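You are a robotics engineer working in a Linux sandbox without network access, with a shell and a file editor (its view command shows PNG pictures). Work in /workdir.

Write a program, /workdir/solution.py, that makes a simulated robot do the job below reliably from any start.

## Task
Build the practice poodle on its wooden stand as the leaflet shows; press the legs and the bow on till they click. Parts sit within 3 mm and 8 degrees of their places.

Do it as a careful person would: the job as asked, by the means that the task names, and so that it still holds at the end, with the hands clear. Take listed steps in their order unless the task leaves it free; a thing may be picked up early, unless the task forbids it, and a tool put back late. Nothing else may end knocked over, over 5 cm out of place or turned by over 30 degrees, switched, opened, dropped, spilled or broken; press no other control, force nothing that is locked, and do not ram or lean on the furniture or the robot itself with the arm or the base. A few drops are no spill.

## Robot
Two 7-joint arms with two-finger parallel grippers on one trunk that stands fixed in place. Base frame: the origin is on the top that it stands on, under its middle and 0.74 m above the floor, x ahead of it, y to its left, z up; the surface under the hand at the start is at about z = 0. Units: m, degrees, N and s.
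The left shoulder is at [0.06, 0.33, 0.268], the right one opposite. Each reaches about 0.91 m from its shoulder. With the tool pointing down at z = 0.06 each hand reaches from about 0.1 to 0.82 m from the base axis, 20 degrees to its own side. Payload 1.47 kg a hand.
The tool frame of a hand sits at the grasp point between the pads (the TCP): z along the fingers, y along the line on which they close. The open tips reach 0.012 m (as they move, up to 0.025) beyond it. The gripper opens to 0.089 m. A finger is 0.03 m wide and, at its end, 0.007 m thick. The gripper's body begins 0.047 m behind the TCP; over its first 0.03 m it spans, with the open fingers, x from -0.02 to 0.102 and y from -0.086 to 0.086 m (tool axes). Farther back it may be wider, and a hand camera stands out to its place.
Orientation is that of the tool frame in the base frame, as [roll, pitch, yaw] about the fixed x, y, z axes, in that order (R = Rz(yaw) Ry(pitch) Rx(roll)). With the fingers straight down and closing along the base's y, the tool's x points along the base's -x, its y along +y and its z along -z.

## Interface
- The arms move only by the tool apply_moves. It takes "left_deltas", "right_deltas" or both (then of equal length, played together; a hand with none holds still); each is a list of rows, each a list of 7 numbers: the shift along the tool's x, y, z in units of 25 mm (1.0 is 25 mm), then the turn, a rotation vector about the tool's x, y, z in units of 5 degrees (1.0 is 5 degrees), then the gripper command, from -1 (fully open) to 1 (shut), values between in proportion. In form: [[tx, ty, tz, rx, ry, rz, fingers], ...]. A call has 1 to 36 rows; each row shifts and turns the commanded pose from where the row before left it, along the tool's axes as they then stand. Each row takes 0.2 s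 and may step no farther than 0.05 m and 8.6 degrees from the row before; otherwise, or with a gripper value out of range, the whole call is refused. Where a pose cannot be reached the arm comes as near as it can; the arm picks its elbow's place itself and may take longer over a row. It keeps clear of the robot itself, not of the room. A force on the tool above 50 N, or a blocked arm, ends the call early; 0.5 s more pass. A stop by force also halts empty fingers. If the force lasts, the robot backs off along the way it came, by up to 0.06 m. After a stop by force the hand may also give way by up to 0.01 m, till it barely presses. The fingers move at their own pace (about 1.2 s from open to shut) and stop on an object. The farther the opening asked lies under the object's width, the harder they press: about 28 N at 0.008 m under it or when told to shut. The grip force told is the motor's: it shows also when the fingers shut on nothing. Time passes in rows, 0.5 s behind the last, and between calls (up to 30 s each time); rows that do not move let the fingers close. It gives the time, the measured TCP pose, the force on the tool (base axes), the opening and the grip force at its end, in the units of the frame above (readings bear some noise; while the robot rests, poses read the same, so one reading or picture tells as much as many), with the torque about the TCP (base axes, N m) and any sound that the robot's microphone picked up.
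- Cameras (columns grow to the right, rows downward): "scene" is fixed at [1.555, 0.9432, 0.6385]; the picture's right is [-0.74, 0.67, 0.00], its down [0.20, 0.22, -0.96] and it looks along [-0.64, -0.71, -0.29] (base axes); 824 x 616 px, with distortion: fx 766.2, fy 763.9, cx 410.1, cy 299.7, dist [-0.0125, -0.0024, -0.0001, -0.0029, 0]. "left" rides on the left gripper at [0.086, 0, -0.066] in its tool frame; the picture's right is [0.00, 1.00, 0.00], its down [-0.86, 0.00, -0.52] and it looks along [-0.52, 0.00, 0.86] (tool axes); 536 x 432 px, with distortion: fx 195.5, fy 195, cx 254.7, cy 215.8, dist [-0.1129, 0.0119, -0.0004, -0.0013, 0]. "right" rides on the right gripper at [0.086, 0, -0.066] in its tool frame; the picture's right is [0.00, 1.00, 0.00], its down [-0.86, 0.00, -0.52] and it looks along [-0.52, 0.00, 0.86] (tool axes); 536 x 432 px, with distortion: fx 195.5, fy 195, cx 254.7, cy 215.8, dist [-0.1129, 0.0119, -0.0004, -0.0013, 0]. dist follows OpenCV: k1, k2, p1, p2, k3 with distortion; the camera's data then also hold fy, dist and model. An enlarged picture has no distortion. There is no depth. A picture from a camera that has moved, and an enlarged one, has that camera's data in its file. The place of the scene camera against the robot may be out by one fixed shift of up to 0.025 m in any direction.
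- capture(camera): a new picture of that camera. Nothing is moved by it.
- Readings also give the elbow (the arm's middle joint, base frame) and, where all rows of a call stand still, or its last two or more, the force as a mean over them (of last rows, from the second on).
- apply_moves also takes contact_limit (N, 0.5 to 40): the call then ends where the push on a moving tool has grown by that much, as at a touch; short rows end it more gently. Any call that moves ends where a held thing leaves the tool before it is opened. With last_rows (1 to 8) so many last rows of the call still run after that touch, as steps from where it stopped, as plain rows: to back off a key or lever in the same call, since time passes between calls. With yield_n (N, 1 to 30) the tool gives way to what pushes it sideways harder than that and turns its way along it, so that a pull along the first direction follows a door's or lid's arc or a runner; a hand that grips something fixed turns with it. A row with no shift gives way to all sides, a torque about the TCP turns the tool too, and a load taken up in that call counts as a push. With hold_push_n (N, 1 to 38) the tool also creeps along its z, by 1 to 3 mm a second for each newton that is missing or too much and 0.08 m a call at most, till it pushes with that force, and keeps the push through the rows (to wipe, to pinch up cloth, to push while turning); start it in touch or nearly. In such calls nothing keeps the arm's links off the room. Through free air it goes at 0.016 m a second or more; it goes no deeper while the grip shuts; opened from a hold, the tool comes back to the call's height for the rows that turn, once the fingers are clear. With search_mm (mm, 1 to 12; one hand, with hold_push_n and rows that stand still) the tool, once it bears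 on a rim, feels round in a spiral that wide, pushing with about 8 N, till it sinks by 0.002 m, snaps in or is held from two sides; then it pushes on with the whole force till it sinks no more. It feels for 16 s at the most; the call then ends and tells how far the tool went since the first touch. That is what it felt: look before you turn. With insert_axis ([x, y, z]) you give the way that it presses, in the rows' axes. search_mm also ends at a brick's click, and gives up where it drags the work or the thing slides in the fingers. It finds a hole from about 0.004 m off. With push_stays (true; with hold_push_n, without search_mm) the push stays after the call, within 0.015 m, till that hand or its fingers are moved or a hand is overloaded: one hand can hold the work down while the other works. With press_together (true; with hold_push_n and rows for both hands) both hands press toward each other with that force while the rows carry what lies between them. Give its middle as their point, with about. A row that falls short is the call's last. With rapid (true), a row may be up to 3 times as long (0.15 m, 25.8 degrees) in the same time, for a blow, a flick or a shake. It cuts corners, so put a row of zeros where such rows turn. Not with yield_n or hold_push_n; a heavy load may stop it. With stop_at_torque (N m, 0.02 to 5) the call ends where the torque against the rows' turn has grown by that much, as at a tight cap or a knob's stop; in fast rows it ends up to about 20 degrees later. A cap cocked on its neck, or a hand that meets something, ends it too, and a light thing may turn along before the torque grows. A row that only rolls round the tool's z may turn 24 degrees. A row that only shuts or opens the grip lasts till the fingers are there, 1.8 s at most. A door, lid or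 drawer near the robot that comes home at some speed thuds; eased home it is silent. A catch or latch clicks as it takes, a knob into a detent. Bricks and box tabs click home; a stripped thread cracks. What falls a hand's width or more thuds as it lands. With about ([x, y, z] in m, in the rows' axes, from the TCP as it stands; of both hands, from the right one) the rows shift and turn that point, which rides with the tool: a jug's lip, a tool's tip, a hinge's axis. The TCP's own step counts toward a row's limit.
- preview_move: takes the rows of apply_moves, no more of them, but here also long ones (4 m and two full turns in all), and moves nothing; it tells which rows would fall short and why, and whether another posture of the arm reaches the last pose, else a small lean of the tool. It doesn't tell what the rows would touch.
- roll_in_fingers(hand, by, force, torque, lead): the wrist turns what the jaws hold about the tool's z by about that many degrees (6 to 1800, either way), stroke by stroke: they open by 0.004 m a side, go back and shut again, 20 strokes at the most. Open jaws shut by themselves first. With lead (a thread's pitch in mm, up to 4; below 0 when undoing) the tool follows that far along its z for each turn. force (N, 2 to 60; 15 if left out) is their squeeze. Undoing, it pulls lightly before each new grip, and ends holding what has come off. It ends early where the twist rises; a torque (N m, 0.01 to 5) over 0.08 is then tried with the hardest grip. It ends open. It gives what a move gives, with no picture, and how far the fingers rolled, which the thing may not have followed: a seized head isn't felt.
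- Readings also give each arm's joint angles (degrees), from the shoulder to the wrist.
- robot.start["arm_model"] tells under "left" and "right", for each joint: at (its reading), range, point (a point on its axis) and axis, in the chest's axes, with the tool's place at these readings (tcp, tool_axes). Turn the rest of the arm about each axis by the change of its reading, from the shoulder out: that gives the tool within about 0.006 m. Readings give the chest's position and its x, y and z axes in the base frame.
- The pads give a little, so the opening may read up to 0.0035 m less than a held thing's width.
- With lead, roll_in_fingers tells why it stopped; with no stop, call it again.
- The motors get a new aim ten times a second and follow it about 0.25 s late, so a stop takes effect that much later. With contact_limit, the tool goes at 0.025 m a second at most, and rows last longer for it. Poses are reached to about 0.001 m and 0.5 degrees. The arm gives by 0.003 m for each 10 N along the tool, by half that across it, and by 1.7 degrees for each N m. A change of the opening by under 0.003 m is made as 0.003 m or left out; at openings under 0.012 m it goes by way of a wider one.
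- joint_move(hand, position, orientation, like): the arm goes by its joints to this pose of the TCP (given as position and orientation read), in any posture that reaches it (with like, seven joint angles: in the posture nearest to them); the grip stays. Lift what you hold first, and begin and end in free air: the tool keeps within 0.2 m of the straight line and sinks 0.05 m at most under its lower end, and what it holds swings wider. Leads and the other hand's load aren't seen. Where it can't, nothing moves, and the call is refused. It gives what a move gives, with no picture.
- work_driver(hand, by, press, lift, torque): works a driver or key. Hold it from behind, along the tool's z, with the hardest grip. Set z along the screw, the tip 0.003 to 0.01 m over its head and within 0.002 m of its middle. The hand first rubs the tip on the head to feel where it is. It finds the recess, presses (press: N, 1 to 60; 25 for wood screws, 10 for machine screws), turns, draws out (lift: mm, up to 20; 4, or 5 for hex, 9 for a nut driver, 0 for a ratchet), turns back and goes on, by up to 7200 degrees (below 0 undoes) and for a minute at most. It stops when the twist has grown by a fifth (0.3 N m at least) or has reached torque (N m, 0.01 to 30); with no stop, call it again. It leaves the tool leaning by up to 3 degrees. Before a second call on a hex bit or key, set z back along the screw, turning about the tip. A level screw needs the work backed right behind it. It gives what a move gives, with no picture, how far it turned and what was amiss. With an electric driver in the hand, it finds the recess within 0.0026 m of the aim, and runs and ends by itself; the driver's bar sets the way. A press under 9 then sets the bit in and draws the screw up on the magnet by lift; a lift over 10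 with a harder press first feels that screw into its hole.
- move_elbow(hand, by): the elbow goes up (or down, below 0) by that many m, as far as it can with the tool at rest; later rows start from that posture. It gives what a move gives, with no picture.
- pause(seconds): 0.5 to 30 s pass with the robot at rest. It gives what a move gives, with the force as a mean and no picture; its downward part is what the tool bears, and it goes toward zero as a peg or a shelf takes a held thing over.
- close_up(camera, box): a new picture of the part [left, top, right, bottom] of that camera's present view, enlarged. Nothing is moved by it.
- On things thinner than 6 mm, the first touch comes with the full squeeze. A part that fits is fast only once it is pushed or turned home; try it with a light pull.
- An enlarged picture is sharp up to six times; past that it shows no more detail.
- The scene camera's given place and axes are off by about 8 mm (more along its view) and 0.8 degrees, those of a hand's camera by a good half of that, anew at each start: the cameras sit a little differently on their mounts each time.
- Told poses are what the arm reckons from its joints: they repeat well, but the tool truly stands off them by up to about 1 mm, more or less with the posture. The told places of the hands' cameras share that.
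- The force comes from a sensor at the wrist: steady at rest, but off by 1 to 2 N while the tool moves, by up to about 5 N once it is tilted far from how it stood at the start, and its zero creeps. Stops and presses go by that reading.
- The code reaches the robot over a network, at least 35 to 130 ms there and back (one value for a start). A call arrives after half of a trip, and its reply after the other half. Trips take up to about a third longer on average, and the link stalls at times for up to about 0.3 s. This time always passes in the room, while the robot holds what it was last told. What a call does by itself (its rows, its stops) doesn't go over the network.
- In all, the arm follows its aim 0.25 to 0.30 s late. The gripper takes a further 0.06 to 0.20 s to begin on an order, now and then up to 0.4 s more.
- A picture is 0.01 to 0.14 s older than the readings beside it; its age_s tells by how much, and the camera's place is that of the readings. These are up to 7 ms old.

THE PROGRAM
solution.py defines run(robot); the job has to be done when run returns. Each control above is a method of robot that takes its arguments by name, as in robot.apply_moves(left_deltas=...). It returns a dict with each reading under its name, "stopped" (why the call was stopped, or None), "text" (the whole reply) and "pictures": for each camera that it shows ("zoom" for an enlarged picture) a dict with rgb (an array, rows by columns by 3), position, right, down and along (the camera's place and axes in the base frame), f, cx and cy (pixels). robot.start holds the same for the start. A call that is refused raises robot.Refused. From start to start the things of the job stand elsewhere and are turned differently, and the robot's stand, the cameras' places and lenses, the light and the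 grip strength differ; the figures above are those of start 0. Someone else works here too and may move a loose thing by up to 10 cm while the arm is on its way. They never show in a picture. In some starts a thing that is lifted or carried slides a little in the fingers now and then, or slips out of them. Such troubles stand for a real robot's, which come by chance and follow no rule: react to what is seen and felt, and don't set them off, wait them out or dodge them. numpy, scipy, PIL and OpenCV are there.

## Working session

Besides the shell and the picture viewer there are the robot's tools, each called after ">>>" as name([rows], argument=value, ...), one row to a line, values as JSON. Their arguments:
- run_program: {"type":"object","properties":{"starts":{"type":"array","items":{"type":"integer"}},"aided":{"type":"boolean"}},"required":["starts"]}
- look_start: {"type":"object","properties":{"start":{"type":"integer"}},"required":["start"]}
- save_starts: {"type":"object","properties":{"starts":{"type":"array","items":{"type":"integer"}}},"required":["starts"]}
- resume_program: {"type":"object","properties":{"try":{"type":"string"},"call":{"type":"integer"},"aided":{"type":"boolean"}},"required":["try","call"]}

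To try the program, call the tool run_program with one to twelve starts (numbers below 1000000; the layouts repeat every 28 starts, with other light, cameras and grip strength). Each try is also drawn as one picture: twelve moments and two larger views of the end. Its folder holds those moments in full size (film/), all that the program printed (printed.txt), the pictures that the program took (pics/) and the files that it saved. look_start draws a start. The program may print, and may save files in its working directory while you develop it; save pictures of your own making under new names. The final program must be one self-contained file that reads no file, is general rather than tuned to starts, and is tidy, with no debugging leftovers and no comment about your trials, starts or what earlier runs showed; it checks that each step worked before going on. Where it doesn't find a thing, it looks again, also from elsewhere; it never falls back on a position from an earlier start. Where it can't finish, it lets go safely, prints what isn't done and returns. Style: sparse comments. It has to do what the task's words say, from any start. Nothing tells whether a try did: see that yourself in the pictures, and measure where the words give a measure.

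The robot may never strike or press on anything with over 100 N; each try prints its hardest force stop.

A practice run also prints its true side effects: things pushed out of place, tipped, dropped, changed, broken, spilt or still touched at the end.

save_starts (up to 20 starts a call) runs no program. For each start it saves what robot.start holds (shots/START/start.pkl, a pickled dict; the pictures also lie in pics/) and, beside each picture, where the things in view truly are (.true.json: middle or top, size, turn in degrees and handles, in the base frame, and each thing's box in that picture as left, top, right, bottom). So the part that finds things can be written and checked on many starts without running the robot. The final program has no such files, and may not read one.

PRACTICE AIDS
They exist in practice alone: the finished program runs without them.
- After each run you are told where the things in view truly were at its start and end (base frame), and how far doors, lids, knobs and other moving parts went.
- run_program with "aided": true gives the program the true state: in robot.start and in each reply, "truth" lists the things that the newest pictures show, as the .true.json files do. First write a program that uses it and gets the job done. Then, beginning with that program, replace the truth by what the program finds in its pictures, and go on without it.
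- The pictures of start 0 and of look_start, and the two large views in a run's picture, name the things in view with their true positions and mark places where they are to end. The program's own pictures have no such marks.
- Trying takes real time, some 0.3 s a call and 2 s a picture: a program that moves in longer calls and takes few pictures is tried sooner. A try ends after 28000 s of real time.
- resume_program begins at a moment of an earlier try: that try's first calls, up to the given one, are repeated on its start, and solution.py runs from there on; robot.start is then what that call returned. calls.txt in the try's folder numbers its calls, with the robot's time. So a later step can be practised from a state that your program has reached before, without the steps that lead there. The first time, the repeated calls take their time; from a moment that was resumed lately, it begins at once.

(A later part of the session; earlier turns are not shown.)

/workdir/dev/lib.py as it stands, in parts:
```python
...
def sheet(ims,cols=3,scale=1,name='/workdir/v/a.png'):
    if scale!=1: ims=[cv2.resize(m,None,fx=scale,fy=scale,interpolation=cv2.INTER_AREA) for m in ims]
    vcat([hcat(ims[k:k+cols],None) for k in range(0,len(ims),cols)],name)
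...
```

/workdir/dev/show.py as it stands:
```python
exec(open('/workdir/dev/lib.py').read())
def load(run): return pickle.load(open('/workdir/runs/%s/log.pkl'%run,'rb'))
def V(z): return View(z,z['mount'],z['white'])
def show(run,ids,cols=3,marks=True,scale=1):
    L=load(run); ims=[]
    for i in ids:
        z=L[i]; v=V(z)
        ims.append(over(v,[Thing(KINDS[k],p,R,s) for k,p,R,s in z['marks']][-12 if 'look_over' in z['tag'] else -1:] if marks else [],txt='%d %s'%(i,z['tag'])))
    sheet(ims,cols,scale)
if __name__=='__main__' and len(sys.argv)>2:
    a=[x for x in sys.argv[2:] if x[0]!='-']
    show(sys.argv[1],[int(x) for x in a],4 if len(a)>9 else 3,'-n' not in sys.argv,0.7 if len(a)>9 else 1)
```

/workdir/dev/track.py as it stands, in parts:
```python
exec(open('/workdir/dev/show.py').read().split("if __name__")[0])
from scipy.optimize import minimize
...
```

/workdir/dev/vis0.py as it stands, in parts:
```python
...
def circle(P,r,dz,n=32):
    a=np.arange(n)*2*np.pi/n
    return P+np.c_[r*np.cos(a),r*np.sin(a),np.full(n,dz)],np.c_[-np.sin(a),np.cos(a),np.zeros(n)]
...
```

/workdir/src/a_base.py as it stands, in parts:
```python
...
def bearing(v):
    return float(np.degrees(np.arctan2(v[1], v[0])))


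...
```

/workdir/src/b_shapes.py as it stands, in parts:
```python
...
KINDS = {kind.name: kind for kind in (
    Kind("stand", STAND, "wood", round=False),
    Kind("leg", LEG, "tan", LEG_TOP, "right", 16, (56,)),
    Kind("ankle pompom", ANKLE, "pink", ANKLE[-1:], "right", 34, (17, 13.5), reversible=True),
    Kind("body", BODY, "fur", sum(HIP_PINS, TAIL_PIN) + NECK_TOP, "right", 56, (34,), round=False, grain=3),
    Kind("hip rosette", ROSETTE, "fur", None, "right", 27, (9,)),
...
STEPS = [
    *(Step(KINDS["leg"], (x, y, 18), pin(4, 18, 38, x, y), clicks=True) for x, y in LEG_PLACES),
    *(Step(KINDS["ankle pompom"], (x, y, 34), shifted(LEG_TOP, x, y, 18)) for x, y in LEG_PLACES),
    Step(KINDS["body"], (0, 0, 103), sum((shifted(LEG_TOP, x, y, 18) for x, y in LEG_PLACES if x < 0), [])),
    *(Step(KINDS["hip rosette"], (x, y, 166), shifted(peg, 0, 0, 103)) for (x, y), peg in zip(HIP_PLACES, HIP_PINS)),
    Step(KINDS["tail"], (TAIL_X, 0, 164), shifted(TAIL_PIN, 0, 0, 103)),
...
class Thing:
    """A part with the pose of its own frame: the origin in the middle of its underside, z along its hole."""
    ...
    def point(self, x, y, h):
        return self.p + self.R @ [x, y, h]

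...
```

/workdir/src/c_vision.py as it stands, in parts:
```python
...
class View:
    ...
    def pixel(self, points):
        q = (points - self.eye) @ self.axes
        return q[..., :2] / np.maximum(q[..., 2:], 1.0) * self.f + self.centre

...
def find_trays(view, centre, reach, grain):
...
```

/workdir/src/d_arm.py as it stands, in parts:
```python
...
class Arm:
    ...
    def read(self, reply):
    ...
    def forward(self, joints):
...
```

View /workdir/runs/016_start9/film.png

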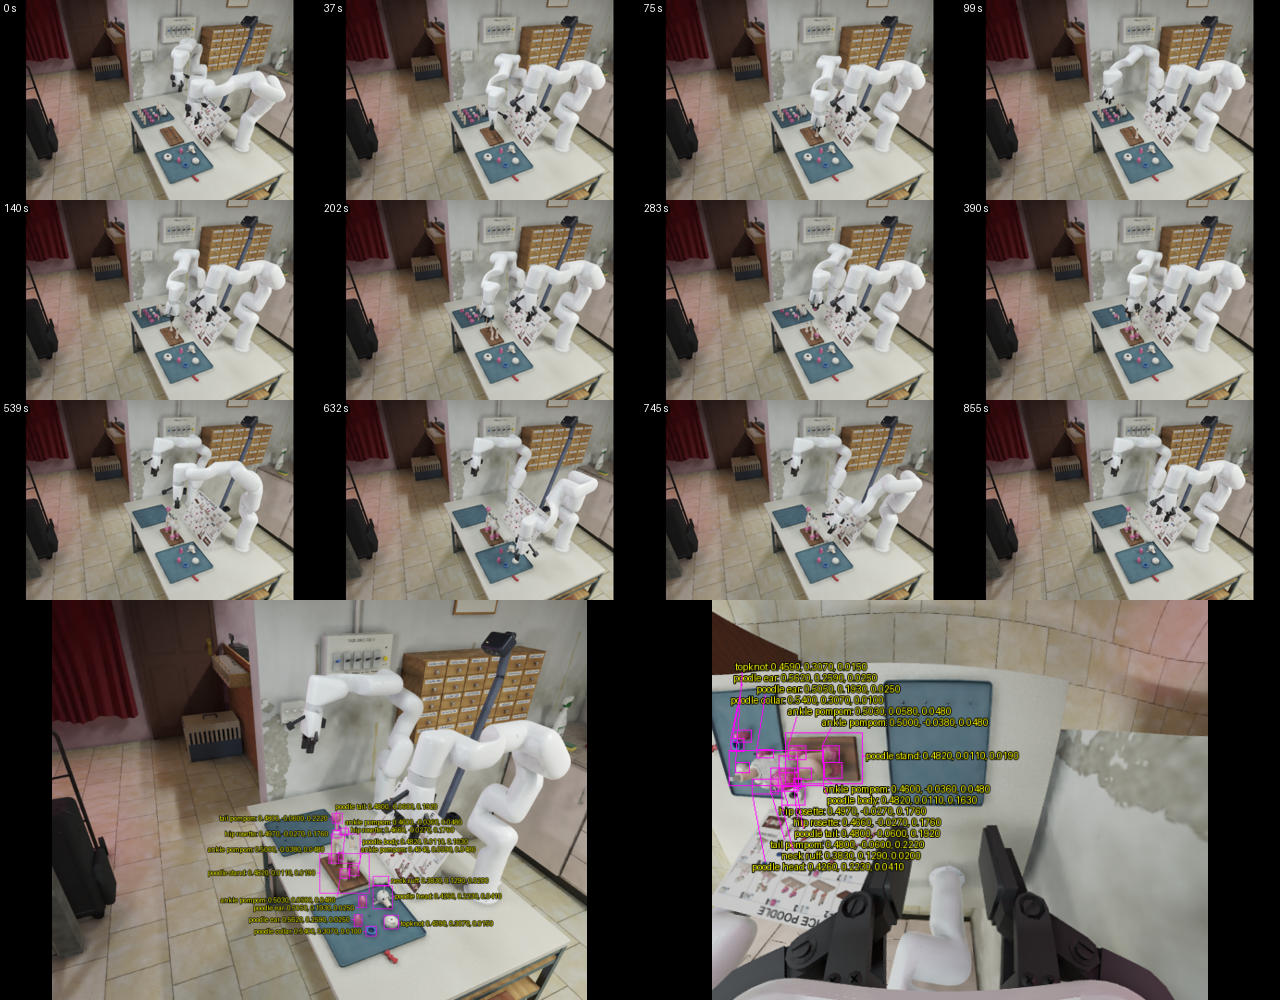

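```bash
cd /workdir && awk -F'[][ ]' '$2>=364 && $2<=392' runs/016_start9/log.txt | cut -c1-230 | grep -v '  pic '; python dev/show.py 016_start9 126 127 128 130 141 150
```

```text
[364 523]   seen 122 meas | neck ruff [616.1 197.6   4. ] -15.0 s0.80
[364 523]   seen 122 mark | neck ruff [616.2 197.5   4. ] -15.0 s0.93
[365 525]     l apply 7 {} [615.9 197.7  54.1] [180.0, 0.0, -15.1] F [-0.4, -0.2, -0.5] w 64.0 0.0 [13, 31, 0, 103, 0, 44, -1] 
[366 525]   seen 123 confirm [-0.2  0.1  0. ] 0.78  | neck ruff [616.  197.4   4. ] -15.0 s0.78
[367 527]     l apply 6 {'contact_limit': 5} [616.1 197.5  28.9] [180.0, 0.0, -15.1] F [-0.5, -0.3, -0.3] w 64.0 0.1 [13, 34, 0, 103, 0, 41, -1] 
[368 527]   seen 124 confirm [-0.6  0.2  0. ] 0.70  | neck ruff [615.6 197.5   4. ] -15.0 s0.70
[369 529]     l apply 1 {} [616.6 197.3  31.1] [-180.0, -0.1, -15.1] F [-1.7, 0.1, 2.8] w 47.2 8.8 [13, 34, 0, 103, 0, 41, -1] 
[369 529] hold [-0.5 -0.1  1.3] 47.2
[370 533]     l apply 15 {} [615.9 197.2 313.6] [-180.0, -0.1, -15.1] F [-0.2, -0.3, -0.6] w 46.7 8.2 [12, 19, 0, 78, 0, 82, -1] 
[371 534]     l joint 0  [411.7 108.4 313.9] [-179.7, -0.2, -32.1] F [-0.2, -0.1, -0.6] w 46.7 8.3 [31, -12, 1, 116, 0, 76, 0] 
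[372 534]   seen 125  | stand [482.1  10.6   0. ] 88.1 s0.68
[373 534]   seen 126 peg [0.4 0.4] | stand [482.5  11.    0. ] 88.1 s0.74
[374 537]     l apply 8 {} [484.8  62.5 304.2] [-179.8, -0.1, -32.0] F [-0.3, -0.2, -0.4] w 46.7 7.6 [30, 4, 1, 99, 0, 76, 0] 
[375 537]   seen 127 peg [0.2 0.5] | stand [482.2  11.1   0. ] 88.1 s0.67
[375 537] TROUBLE the neck ruff slipped out of the fingers
[376 539]     l apply 5 {} [484.5  62.8 343.7] [-179.8, -0.1, -32.0] F [-0.4, -0.1, -0.6] w 46.7 7.4 [30, 4, 1, 92, 0, 82, 0] 
[376 539] STEP 13 neck ruff
[377 540]     l joint 0  [457.9 297.5 420. ] [179.8, -10.2, -4.7] F [-0.7, -0.1, 0.1] w 46.7 7.7 [4, -21, 0, 109, 0, 81, 0] 
[378 540]   seen 128 sharp 0.14 | neck ruff [418.  208.4   4. ] 0.0 s0.32
[378 540]   seen 128 sharp 0.37 | neck ruff [502.9  50.2  18. ] 0.0 s0.23
[378 540]   seen 128 sharp 0.22 | neck ruff [442.6  92.1  18. ] 0.0 s0.21
[379 542]     l joint 0  [423.4 101.  419.9] [-179.8, -9.9, -32.2] F [-0.4, -0.3, -0.5] w 46.7 8.1 [31, -15, 1, 104, 0, 81, 0] 
[380 542]   seen 129 hunt | neck ruff [470.9 295.5  36.4] 12.6 s0.71 | neck ruff [ 720.9 -117.2   34.2] -122.4 s0.38 | neck ruff [417.  211.8   4. ] 0.0 s0.38
[381 547]     l apply 1 {} [423.8 101.5 419.6] [-179.9, -9.9, -32.1] F [-0.3, -0.1, -0.4] w 88.8 0.1 [31, -15, 0, 104, 0, 81, 0] {'heard': 'thud'}
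[382 550]     l joint 0  [444.5 253.5  97.8] [179.8, -0.1, -115.0] F [-0.4, -0.1, -0.4] w 88.8 0.1 [20, -2, -9, 143, 0, 39, -103] 
[384 553]     l joint 0  [507.7 290.   97.8] [-179.7, 0.1, -5.3] F [-0.3, -0.2, -0.3] w 88.8 0.1 [8, 7, -2, 131, 0, 41, 0] 
[386 556]     l joint 0  [451.  337.1  97.4] [179.9, 0.1, 104.9] F [-0.3, -0.1, -0.4] w 88.8 0.1 [7, -2, -8, 143, 0, 38, 104] 
[387 556]   seen 130  | neck ruff [457.6 305.    0.9] 163.8 s0.39
[387 556]   seen 131  | neck ruff [457.6 305.    0.9] 163.8 s0.39
[387 556]   seen 132  | neck ruff [457.6 305.    0.9] 163.8 s0.39
[387 556] inspected [461.  304.   11.8] tilt 18.18 low -5.83 
[388 560]     l apply 1 {} [451.3 336.9  97.4] [179.9, 0.1, 104.7] F [-0.3, -0.1, -0.4] w 88.8 0.1 [7, -2, -8, 143, 0, 38, 104] 
[389 563]     l joint 0  [747.5 -88.6 105.3] [178.0, -21.9, -24.3] F [-0.5, -0.2, -0.7] w 88.8 0.0 [31, 68, 0, 37, -1, 51, 7] {'stopped': 'stopped (left hand): the arm was blocked (upper arm on somet', 'stopped (lef': 'the arm was
[389 563] TROUBLE stopped (left hand): the arm was blocked (upper arm on something outside); the commanded pose is now the measured one
[390 565]     l apply 5 {} [748.5 -86.9 145. ] [177.9, -21.8, -24.0] F [-0.5, -0.1, -0.6] w 88.8 0.2 [31, 68, 0, 31, -1, 58, 7] 
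[390 565] STEP 13 neck ruff
[391 568]     l joint 0  [458.7 296.9 420.2] [-180.0, -10.0, -4.9] F [-0.4, -0.2, -0.5] w 88.8 0.0 [5, -21, 0, 109, 0, 82, 0] 
[392 568]   seen 133 sharp 0.31 | neck ruff [378.7 118.7   0. ] 0.0 s0.33
[392 568]   seen 133 sharp 0.15 | neck ruff [418.  207.6   4. ] 0.0 s0.31
[392 568]   seen 133 sharp 0.35 | neck ruff [503.   49.6  18. ] 0.0 s0.24
```

View /workdir/v/a.png

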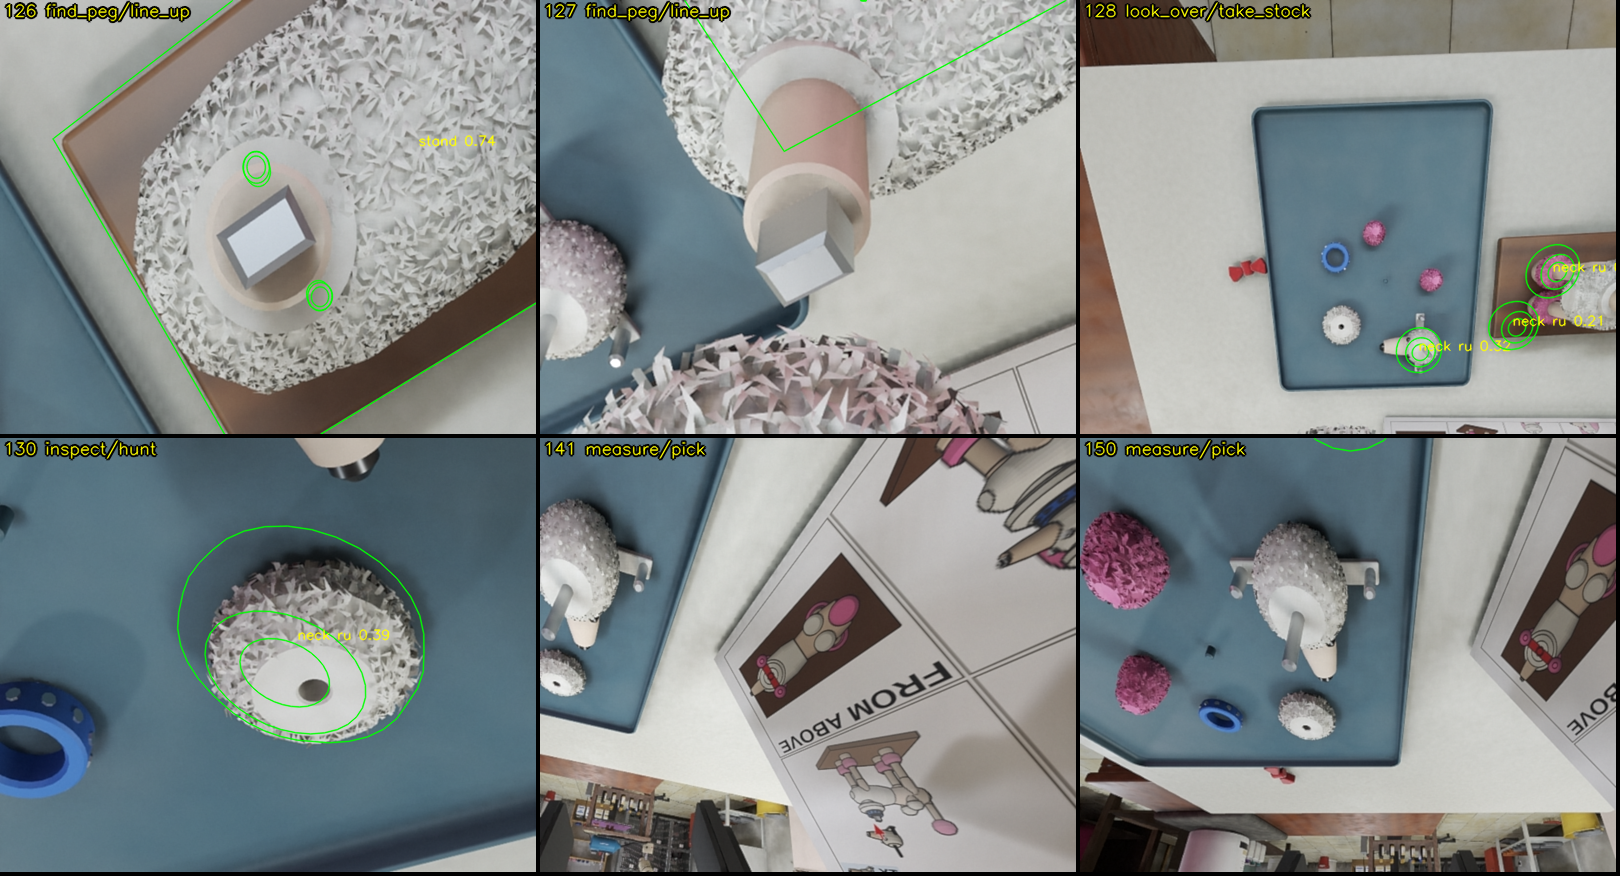

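```bash
cd /workdir && awk -F'[][ ]' '($2>=476 && $2<=482)||($2>=499&&$2<=502)||($2>=563&&$2<=570)||($2>=652)' runs/016_start0/log.txt | cut -c1-200 | grep -v '  pic '; python dev/show.py 016_start0 164 165 197 223 224 225 -n
```

```text
[476 649]     l apply 7 {} [654.7 378.8  47. ] [-180.0, 0.0, 140.6] F [-0.2, -0.6, -0.4] w 56.7 0.1 [-3, 36, -1, 96, 1, 46, 135] 
[477 649]   seen 168 confirm [ 1.   0.3 -0. ] 0.80  | bow [654.3 379.7  10.7] 140.7 s0.80
[478 651]     l apply 4 {'contact_limit': 5} [654.1 378.7  28.9] [-180.0, 0.0, 140.6] F [0.2, -0.4, 0.2] w 56.7 0.1 [-3, 38, -1, 96, 1, 44, 134] 
[479 651]   seen 169 confirm [ 1.3  0.5 -0. ] 0.77  | bow [654.1 380.   10.7] 140.7 s0.77
[480 653]     l apply 1 {} [654.6 378.9  30.4] [179.9, 0.1, 140.6] F [-0.6, -0.6, 2.9] w 42.1 15.8 [-3, 38, -1, 96, 1, 44, 134] 
[480 653] hold [-0.2  0.1  1.1] 42.1
[481 657]     l apply 18 {} [654.5 379.1 400. ] [179.9, 0.1, 140.6] F [0.0, -0.7, -0.2] w 42.1 15.3 [-3, 35, -1, 38, 1, 106, 135] 
[482 657] REFUSED joint_move it found no way there; nothing moved {'hand': 'left', 'position': [0.5432222347943573, 0.02790272461537697, 0.4], 'orientation': [-142.7660916064196, -89.87423205770683, -
[482 657] TROUBLE joint_move was refused: it found no way there; nothing moved
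[499 694]   seen 174 meas | bow [532.3 325.3  10.7] -21.7 s0.85
[499 694]   seen 174 mark | bow [532.4 325.3  10.7] -21.7 s0.78
[500 696]     l apply 7 {} [542.5 325.3  46.8] [-179.9, -0.1, 0.0] F [0.1, -0.7, 0.3] w 55.9 0.0 [0, 18, 0, 125, 0, 35, 0] 
[501 696]   seen 175 confirm [0.7 0.6 0. ] 0.80  | bow [533.  324.7  10.7] -21.7 s0.80
[502 698]     l apply 4 {'contact_limit': 5} [542.4 325.4  34.9] [-179.9, -0.1, 0.0] F [0.0, -0.5, 0.9] w 55.9 0.1 [0, 20, 0, 125, 0, 33, 0] {'stopped': 'stopped in row 4 (left hand): the force on the
[502 698] TROUBLE something is in the way to the bow
[563 822]     l apply 7 {} [592.  364.3  47.8] [179.9, -0.2, -0.1] F [0.3, -0.8, 0.0] w 55.9 0.1 [-4, 26, 0, 113, 0, 39, -3] 
[564 822]   seen 195 confirm [1.  0.2 0. ] 0.79  | bow [582.  364.   10.7] 140.5 s0.79
[565 824]     l apply 4 {'contact_limit': 5} [591.3 364.4  28.7] [179.9, -0.1, 0.0] F [0.1, -0.7, 0.3] w 55.9 0.0 [-4, 28, 0, 114, 0, 37, -3] 
[566 824]   seen 196 confirm [1.1 0.1 0. ] 0.76  | bow [582.2 364.1  10.7] 140.5 s0.76
[567 826]     l apply 1 {} [591.3 364.4  30.1] [179.9, -0.2, 0.0] F [1.4, -1.7, 2.8] w 42.4 15.2 [-4, 28, 0, 114, 0, 37, -3] 
[567 826] hold [-0.3  0.1  0.8] 42.4
[568 830]     l apply 18 {} [591.  364.1 400.7] [179.9, -0.1, -0.1] F [0.1, -0.7, 0.0] w 42.1 15.0 [-3, 13, 0, 71, 0, 94, -3] 
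[569 834]     l joint 0  [543.3  26.9 400.3] [164.0, -90.0, -73.5] F [1.4, 1.6, 0.8] w 42.1 15.3 [8, 7, 0, 114, 94, 83, -121] 
[570 835]     l apply 5 {} [543.7  27.7 357.4] [17.8, -90.0, 72.7] F [1.4, 1.2, 0.9] w 42.1 15.0 [8, 10, 0, 116, 95, 83, -127] 
[652 988]     r apply 1 {} [ 411.8 -180.6   33.6] [-180.0, 24.1, -60.2] F [-1.4, -0.6, 2.1] w 42.4 15.6 [9, 11, 4, 140, 35, 41, 44] 
[652 988] hold [-0.1  0.3  0.6] 42.4
[653 992]     r apply 16 {} [ 411.  -179.9  347.2] [-179.9, 24.1, -60.2] F [-1.0, -0.3, -1.5] w 42.1 16.2 [7, -14, 1, 113, 22, 89, 66] 
[654 996]     r joint 0  [541.7 120.1 347.9] [-179.6, -66.0, 90.2] F [-0.6, -0.7, -1.2] w 42.1 15.0 [27, 15, 1, 99, 76, 54, -103] 
[655 996]   seen 223 peg [ 1.5 -2.8] | stand [543.9  40.4   0. ] 90.4 s0.77
[656 998]     r apply 6 {} [542.1  72.3 336.7] [-179.4, -66.0, 89.9] F [-0.8, -0.4, -1.1] w 42.1 15.6 [24, 11, 0, 105, 76, 59, -107] 
[657 998]   seen 224 peg [ 1.4 -2.7] | stand [543.8  40.5   0. ] 90.4 s0.40
[658 1001]     r apply 8 {} [544.   69.4 298. ] [-179.4, -65.9, 89.9] F [-0.5, -0.5, -1.2] w 47.6 27.8 [23, 14, 0, 107, 79, 58, -113] 
[659 1004]     r apply 9 {'contact_limit': 6} [543.8  69.8 279.3] [180.0, -66.2, 90.6] F [-0.5, -0.5, -1.9] w 47.6 28.5 [23, 15, 1, 108, 80, 57, -116] {'stopped': 'stopped in row 9 (right hand): the f
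[659 1004] inserted [ 0.1  0.3 -0.2] [-0.5 -0.5 -1.9]
[660 1005]     r apply 1 {} [543.8  69.9 279.6] [-179.3, -65.9, 89.9] F [-0.7, -0.8, -1.4] w 55.6 0.0 [23, 15, 1, 107, 80, 57, -115] 
[661 1007]     r apply 6 {} [543.7  69.7 337.7] [-179.3, -65.9, 89.9] F [-0.9, -0.4, -1.3] w 55.6 0.1 [23, 11, 0, 104, 76, 59, -107] 
[662 1007]   seen 225 check [ 0.5 -0. ] -0.9  | bow [544.1  92.4 270. ] 89.5 s0.64
[663 1009]     r apply 6 {} [543.6  70.  401. ] [-179.3, -65.9, 89.8] F [-0.6, -0.4, -1.4] w 55.6 0.2 [22, 9, 0, 99, 71, 62, -98] 
[664 1011]     r joint 0  [ 479.7 -330.5  419.8] [-179.8, -10.0, -0.2] F [-0.6, -0.6, -0.6] w 55.6 0.0 [-20, -18, 16, 106, 6, 81, -5] 
```

View /workdir/v/a.png

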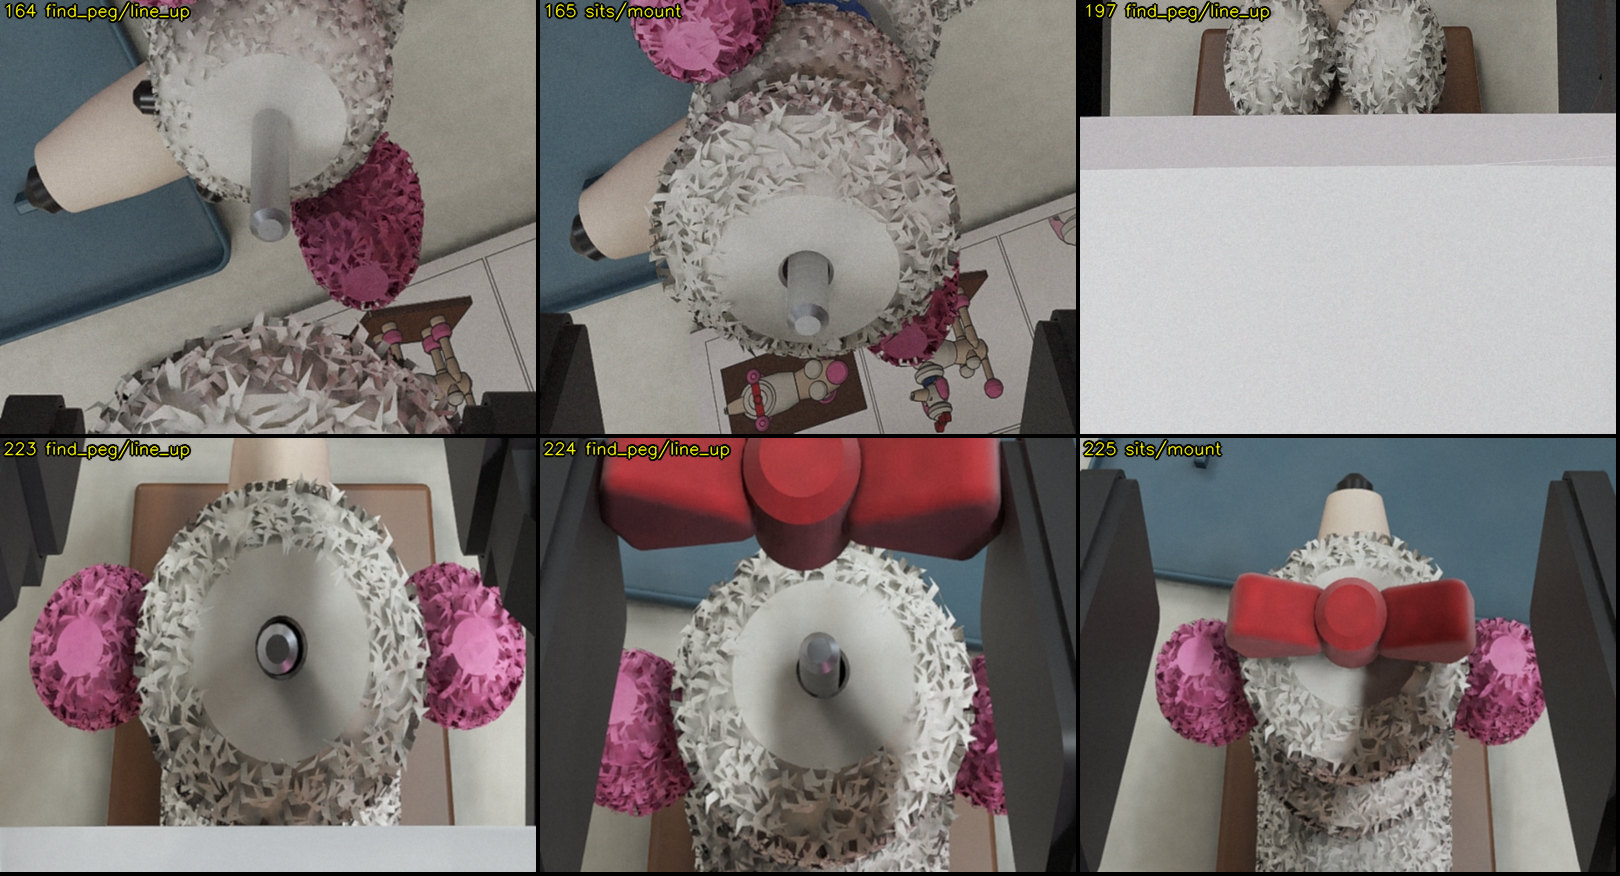

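```bash
cd /workdir && cat > /tmp/t.py <<'E'
exec(open('/workdir/dev/show.py').read().split("if __name__")[0])
ims=[]
for run in ('016_start0','014_start7','015_start11','015_start5','015_start8','015_start10'):
    L=load(run)
    ids=[i for i,z in enumerate(L) if z['h']=='left' and ('look_over' in z['tag'] or 'survey' in z['tag'])]
    z=L[166 if run=='016_start0' else ids[-1]]; v=V(z)
    t=find_trays(v,z['target'],300,1.5)[0]
    print(run,t.centre,bearing(t.axes[:,0]),t.half)
    g=np.mgrid[-170:170:.66,-170:170:.66]; P=t.centre+np.dstack([-g[0],-g[1],np.full_like(g[0],8)])@t.axes.T
    uv=v.pixel(P).astype(np.float32); im=cv2.remap(v.rgb,uv[...,0],uv[...,1],cv2.INTER_CUBIC)
    for k in range(-150,151,50):
        c=int((170-k)/.66); cv2.putText(im,str(k),(c-10,12),0,.4,(255,0,0)); cv2.putText(im,str(k),(0,c+4),0,.4,(255,0,0))
        for j in range(-150,151,50): cv2.circle(im,(c,int((170-j)/.66)),1,(255,255,0))
    ims.append(im)
sheet(ims,3)
E
python /tmp/t.py
```

```text
016_start0 [558.97 304.55   0.  ] -7.421694562061271 [159.02 129.21]
014_start7 [471.5  351.38   0.  ] 2.287520742015969 [159.15 129.24]
015_start11 [506.94 296.26   0.  ] 0.6600014973706401 [159.2  129.28]
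015_start5 [537.34 322.18   0.  ] -6.78147878475123 [159.46 129.63]
015_start8 [517.61 317.49   0.  ] -2.9478602771500273 [158.83 128.94]
015_start10 [521.9  348.18   0.  ] -4.4547910094491066 [159.   129.19]
```

View /workdir/v/a.png

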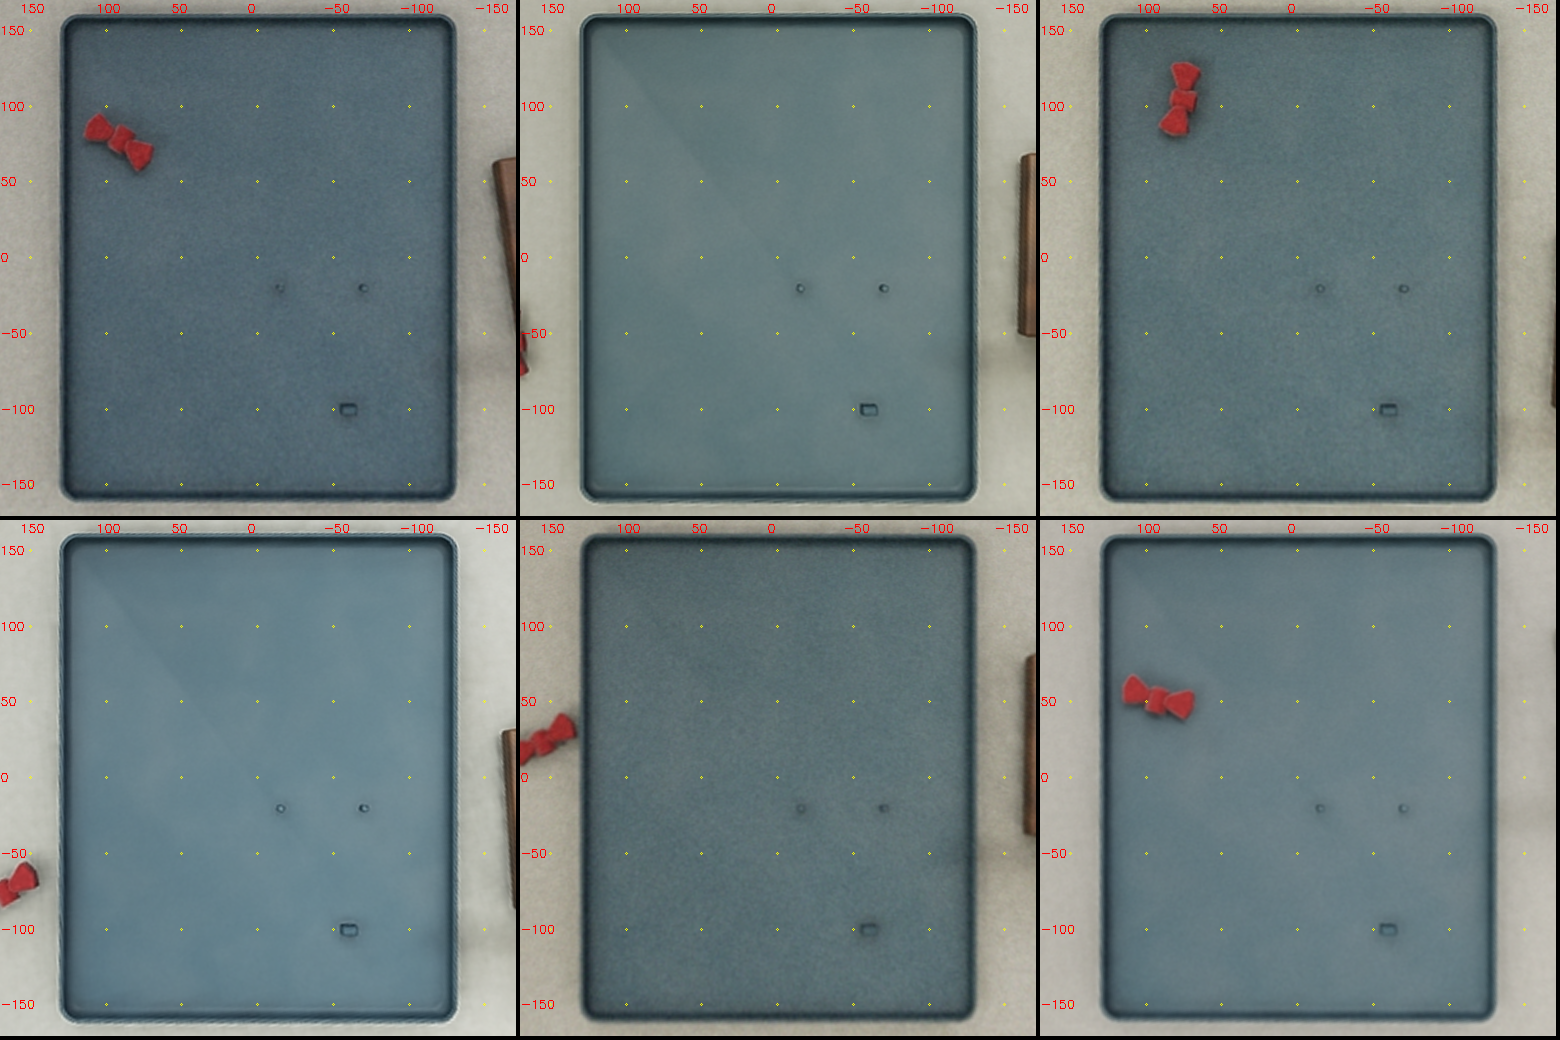

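```bash
cd /workdir && cat > /tmp/t.py <<'E'
exec(open('/workdir/dev/show.py').read().split("if __name__")[0])
ims=[]
for run in ('016_start9','014_start7'):
    L=load(run)
    ids=[i for i,z in enumerate(L) if z['h']=='right' and ('look_over' in z['tag'] or 'survey' in z['tag'])]
    z=L[ids[-1]]; v=V(z)
    t=find_trays(v,z['target'],300,1.5)[0]
    print(run,t.centre,bearing(t.axes[:,0]),t.half)
    print([(k,((p-t.centre)@t.axes)[:2].round()) for k,p,R,s in L[ids[0]]['marks'] if s>.5])
    g=np.mgrid[-170:170:.66,-170:170:.66]; P=t.centre+np.dstack([-g[0],-g[1],np.full_like(g[0],8)])@t.axes.T
    uv=v.pixel(P).astype(np.float32); im=cv2.remap(v.rgb,uv[...,0],uv[...,1],cv2.INTER_CUBIC)
    for k in range(-150,151,50):
        c=int((170-k)/.66); cv2.putText(im,str(k),(c-10,12),0,.4,(255,0,0)); cv2.putText(im,str(k),(0,c+4),0,.4,(255,0,0))
        for j in range(-150,151,50): cv2.circle(im,(c,int((170-j)/.66)),1,(255,255,0))
    ims.append(im)
sheet(ims,3)
E
python /tmp/t.py | sed 's/array//g'
```

```text
016_start9 [ 505.2  -304.23    0.  ] -0.5471668223843087 [159.48 129.58]
[('leg', ([110.,  85.])), ('leg', ([110., -80.])), ('leg', ([110., -25.])), ('leg', ([110.,  30.])), ('ankle pompom', ([ 45., -80.])), ('ankle pompom', ([45., 85.])), ('ankle pompom', ([45., 30.])), ('ankle pompom', ([ 45., -25.])), ('body', ([-95., -15.])), ('tail', ([-20.,  85.])), ('hip rosette', ([-18., -20.])), ('hip rosette', ([-18., -80.])), ('tail pompom', ([-18.,  35.]))]
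014_start7 [ 502.5  -193.49    0.  ] 4.016458746761517 [159.12 129.15]
[('leg', ([110., -80.])), ('leg', ([110., -25.])), ('leg', ([110.,  85.])), ('leg', ([110.,  30.])), ('ankle pompom', ([45., 30.])), ('ankle pompom', ([ 45., -25.])), ('ankle pompom', ([ 45., -80.])), ('ankle pompom', ([45., 85.])), ('body', ([-95., -15.])), ('tail', ([-20.,  85.])), ('hip rosette', ([-18., -80.])), ('hip rosette', ([-18., -20.])), ('tail pompom', ([-18.,  35.]))]
```

View /workdir/v/a.png

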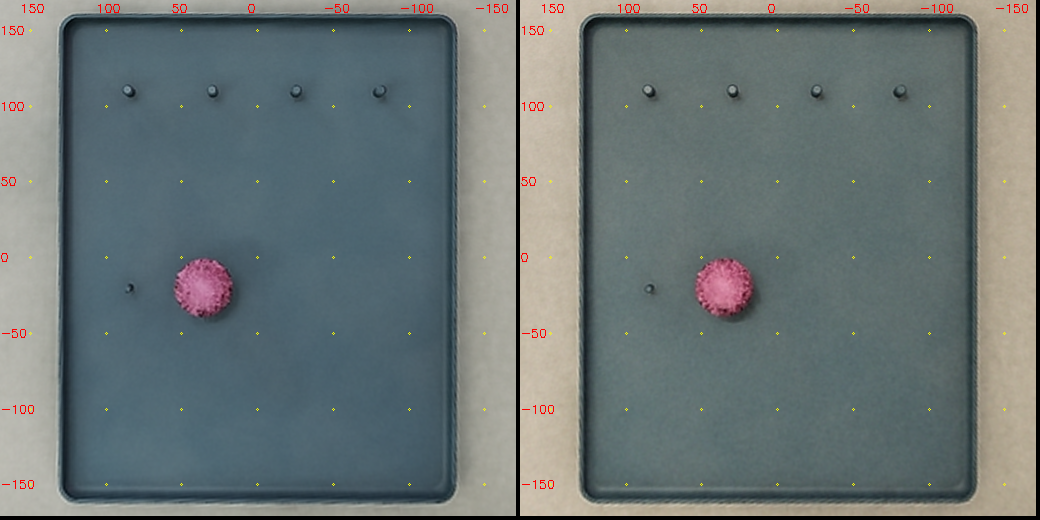

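```bash
cd /workdir && cat > /tmp/t.py <<'E'
exec(open('/workdir/dev/show.py').read().split("if __name__")[0])
d=pickle.load(open(glob.glob('runs/016_start9/snap13_390.pkl')[0],'rb'))
a=Arm.__new__(Arm); a.__dict__.update(d['arms']['left'])
st=Thing(KINDS['stand'],*d['stand'][1:])
P=np.vstack([Thing(s.kind,st.point(*s.seat),st.R).points for s in STEPS[:13]])
for j in ([31,68,0,37,-1,51,7],[0,0,0,0,0,0,0],[0,0,0,90,0,90,0]):
    tcp,R,ax,pts=a.forward(np.array(j,float)); print(np.array(pts).round(),tcp.round())
    for i,k in((1,3),(3,5)):
        L=np.linspace(pts[i],pts[k],30); D=np.linalg.norm(P[:,None]-L,axis=2); m=np.unravel_index(D.argmin(),D.shape); print(D.min(),P[m[0]],L[m[1]])
print([(t['centre']) for t in d['trays'].values()])
E
python /tmp/t.py; grep -n "^ *389\|^389" runs/016_start9/calls.txt | cut -c1-400; ls runs/016_start9/film
```

```text
[[ 60. 330. 268.]
 [ 60. 330. 268.]
 [293. 190. 378.]
 [310. 180. 329.]
 [611.  -1. 315.]
 [611.  -1. 315.]
 [704. -56. 258.]] [757. -86. 121.]
229.91461513917614 [479.98  68.7  222.  ] [309.75 179.97 329.25]
98.17085657271551 [486.74  67.28 223.  ] [496.47  67.86 320.69]
[[  60.  330.  268.]
 [  60.  330.  268.]
 [  60.  330.  561.]
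 [ 112.  330.  561.]
 [  35.  330.  904.]
 [  35.  330.  904.]
 [ -41.  330. 1001.]] [ -41.  330. 1150.]
489.0924758791711 [462.81  81.28 145.29] [ 59.97 329.92 268.2 ]
564.2207033597384 [479.98  68.7  222.  ] [112.49 329.95 561.19]
[[ 60. 330. 268.]
 [ 60. 330. 268.]
 [ 60. 330. 561.]
 [112. 330. 561.]
 [455. 330. 639.]
 [455. 330. 639.]
 [531. 330. 542.]] [531. 330. 392.]
489.0924758791711 [462.81  81.28 145.29] [ 59.97 329.92 268.2 ]
487.8692483805454 [479.98  68.7  222.  ] [384.13 330.05 622.66]
[array([529.  , 260.05,   0.  ]), array([ 505.52, -304.36,    0.  ])]
389:389 563.0 s joint_move
00_0s.png
01_37s.png
02_75s.png
03_99s.png
04_140s.png
05_202s.png
06_283s.png
07_390s.png
08_539s.png
09_632s.png
10_745s.png
11_855s.png
```

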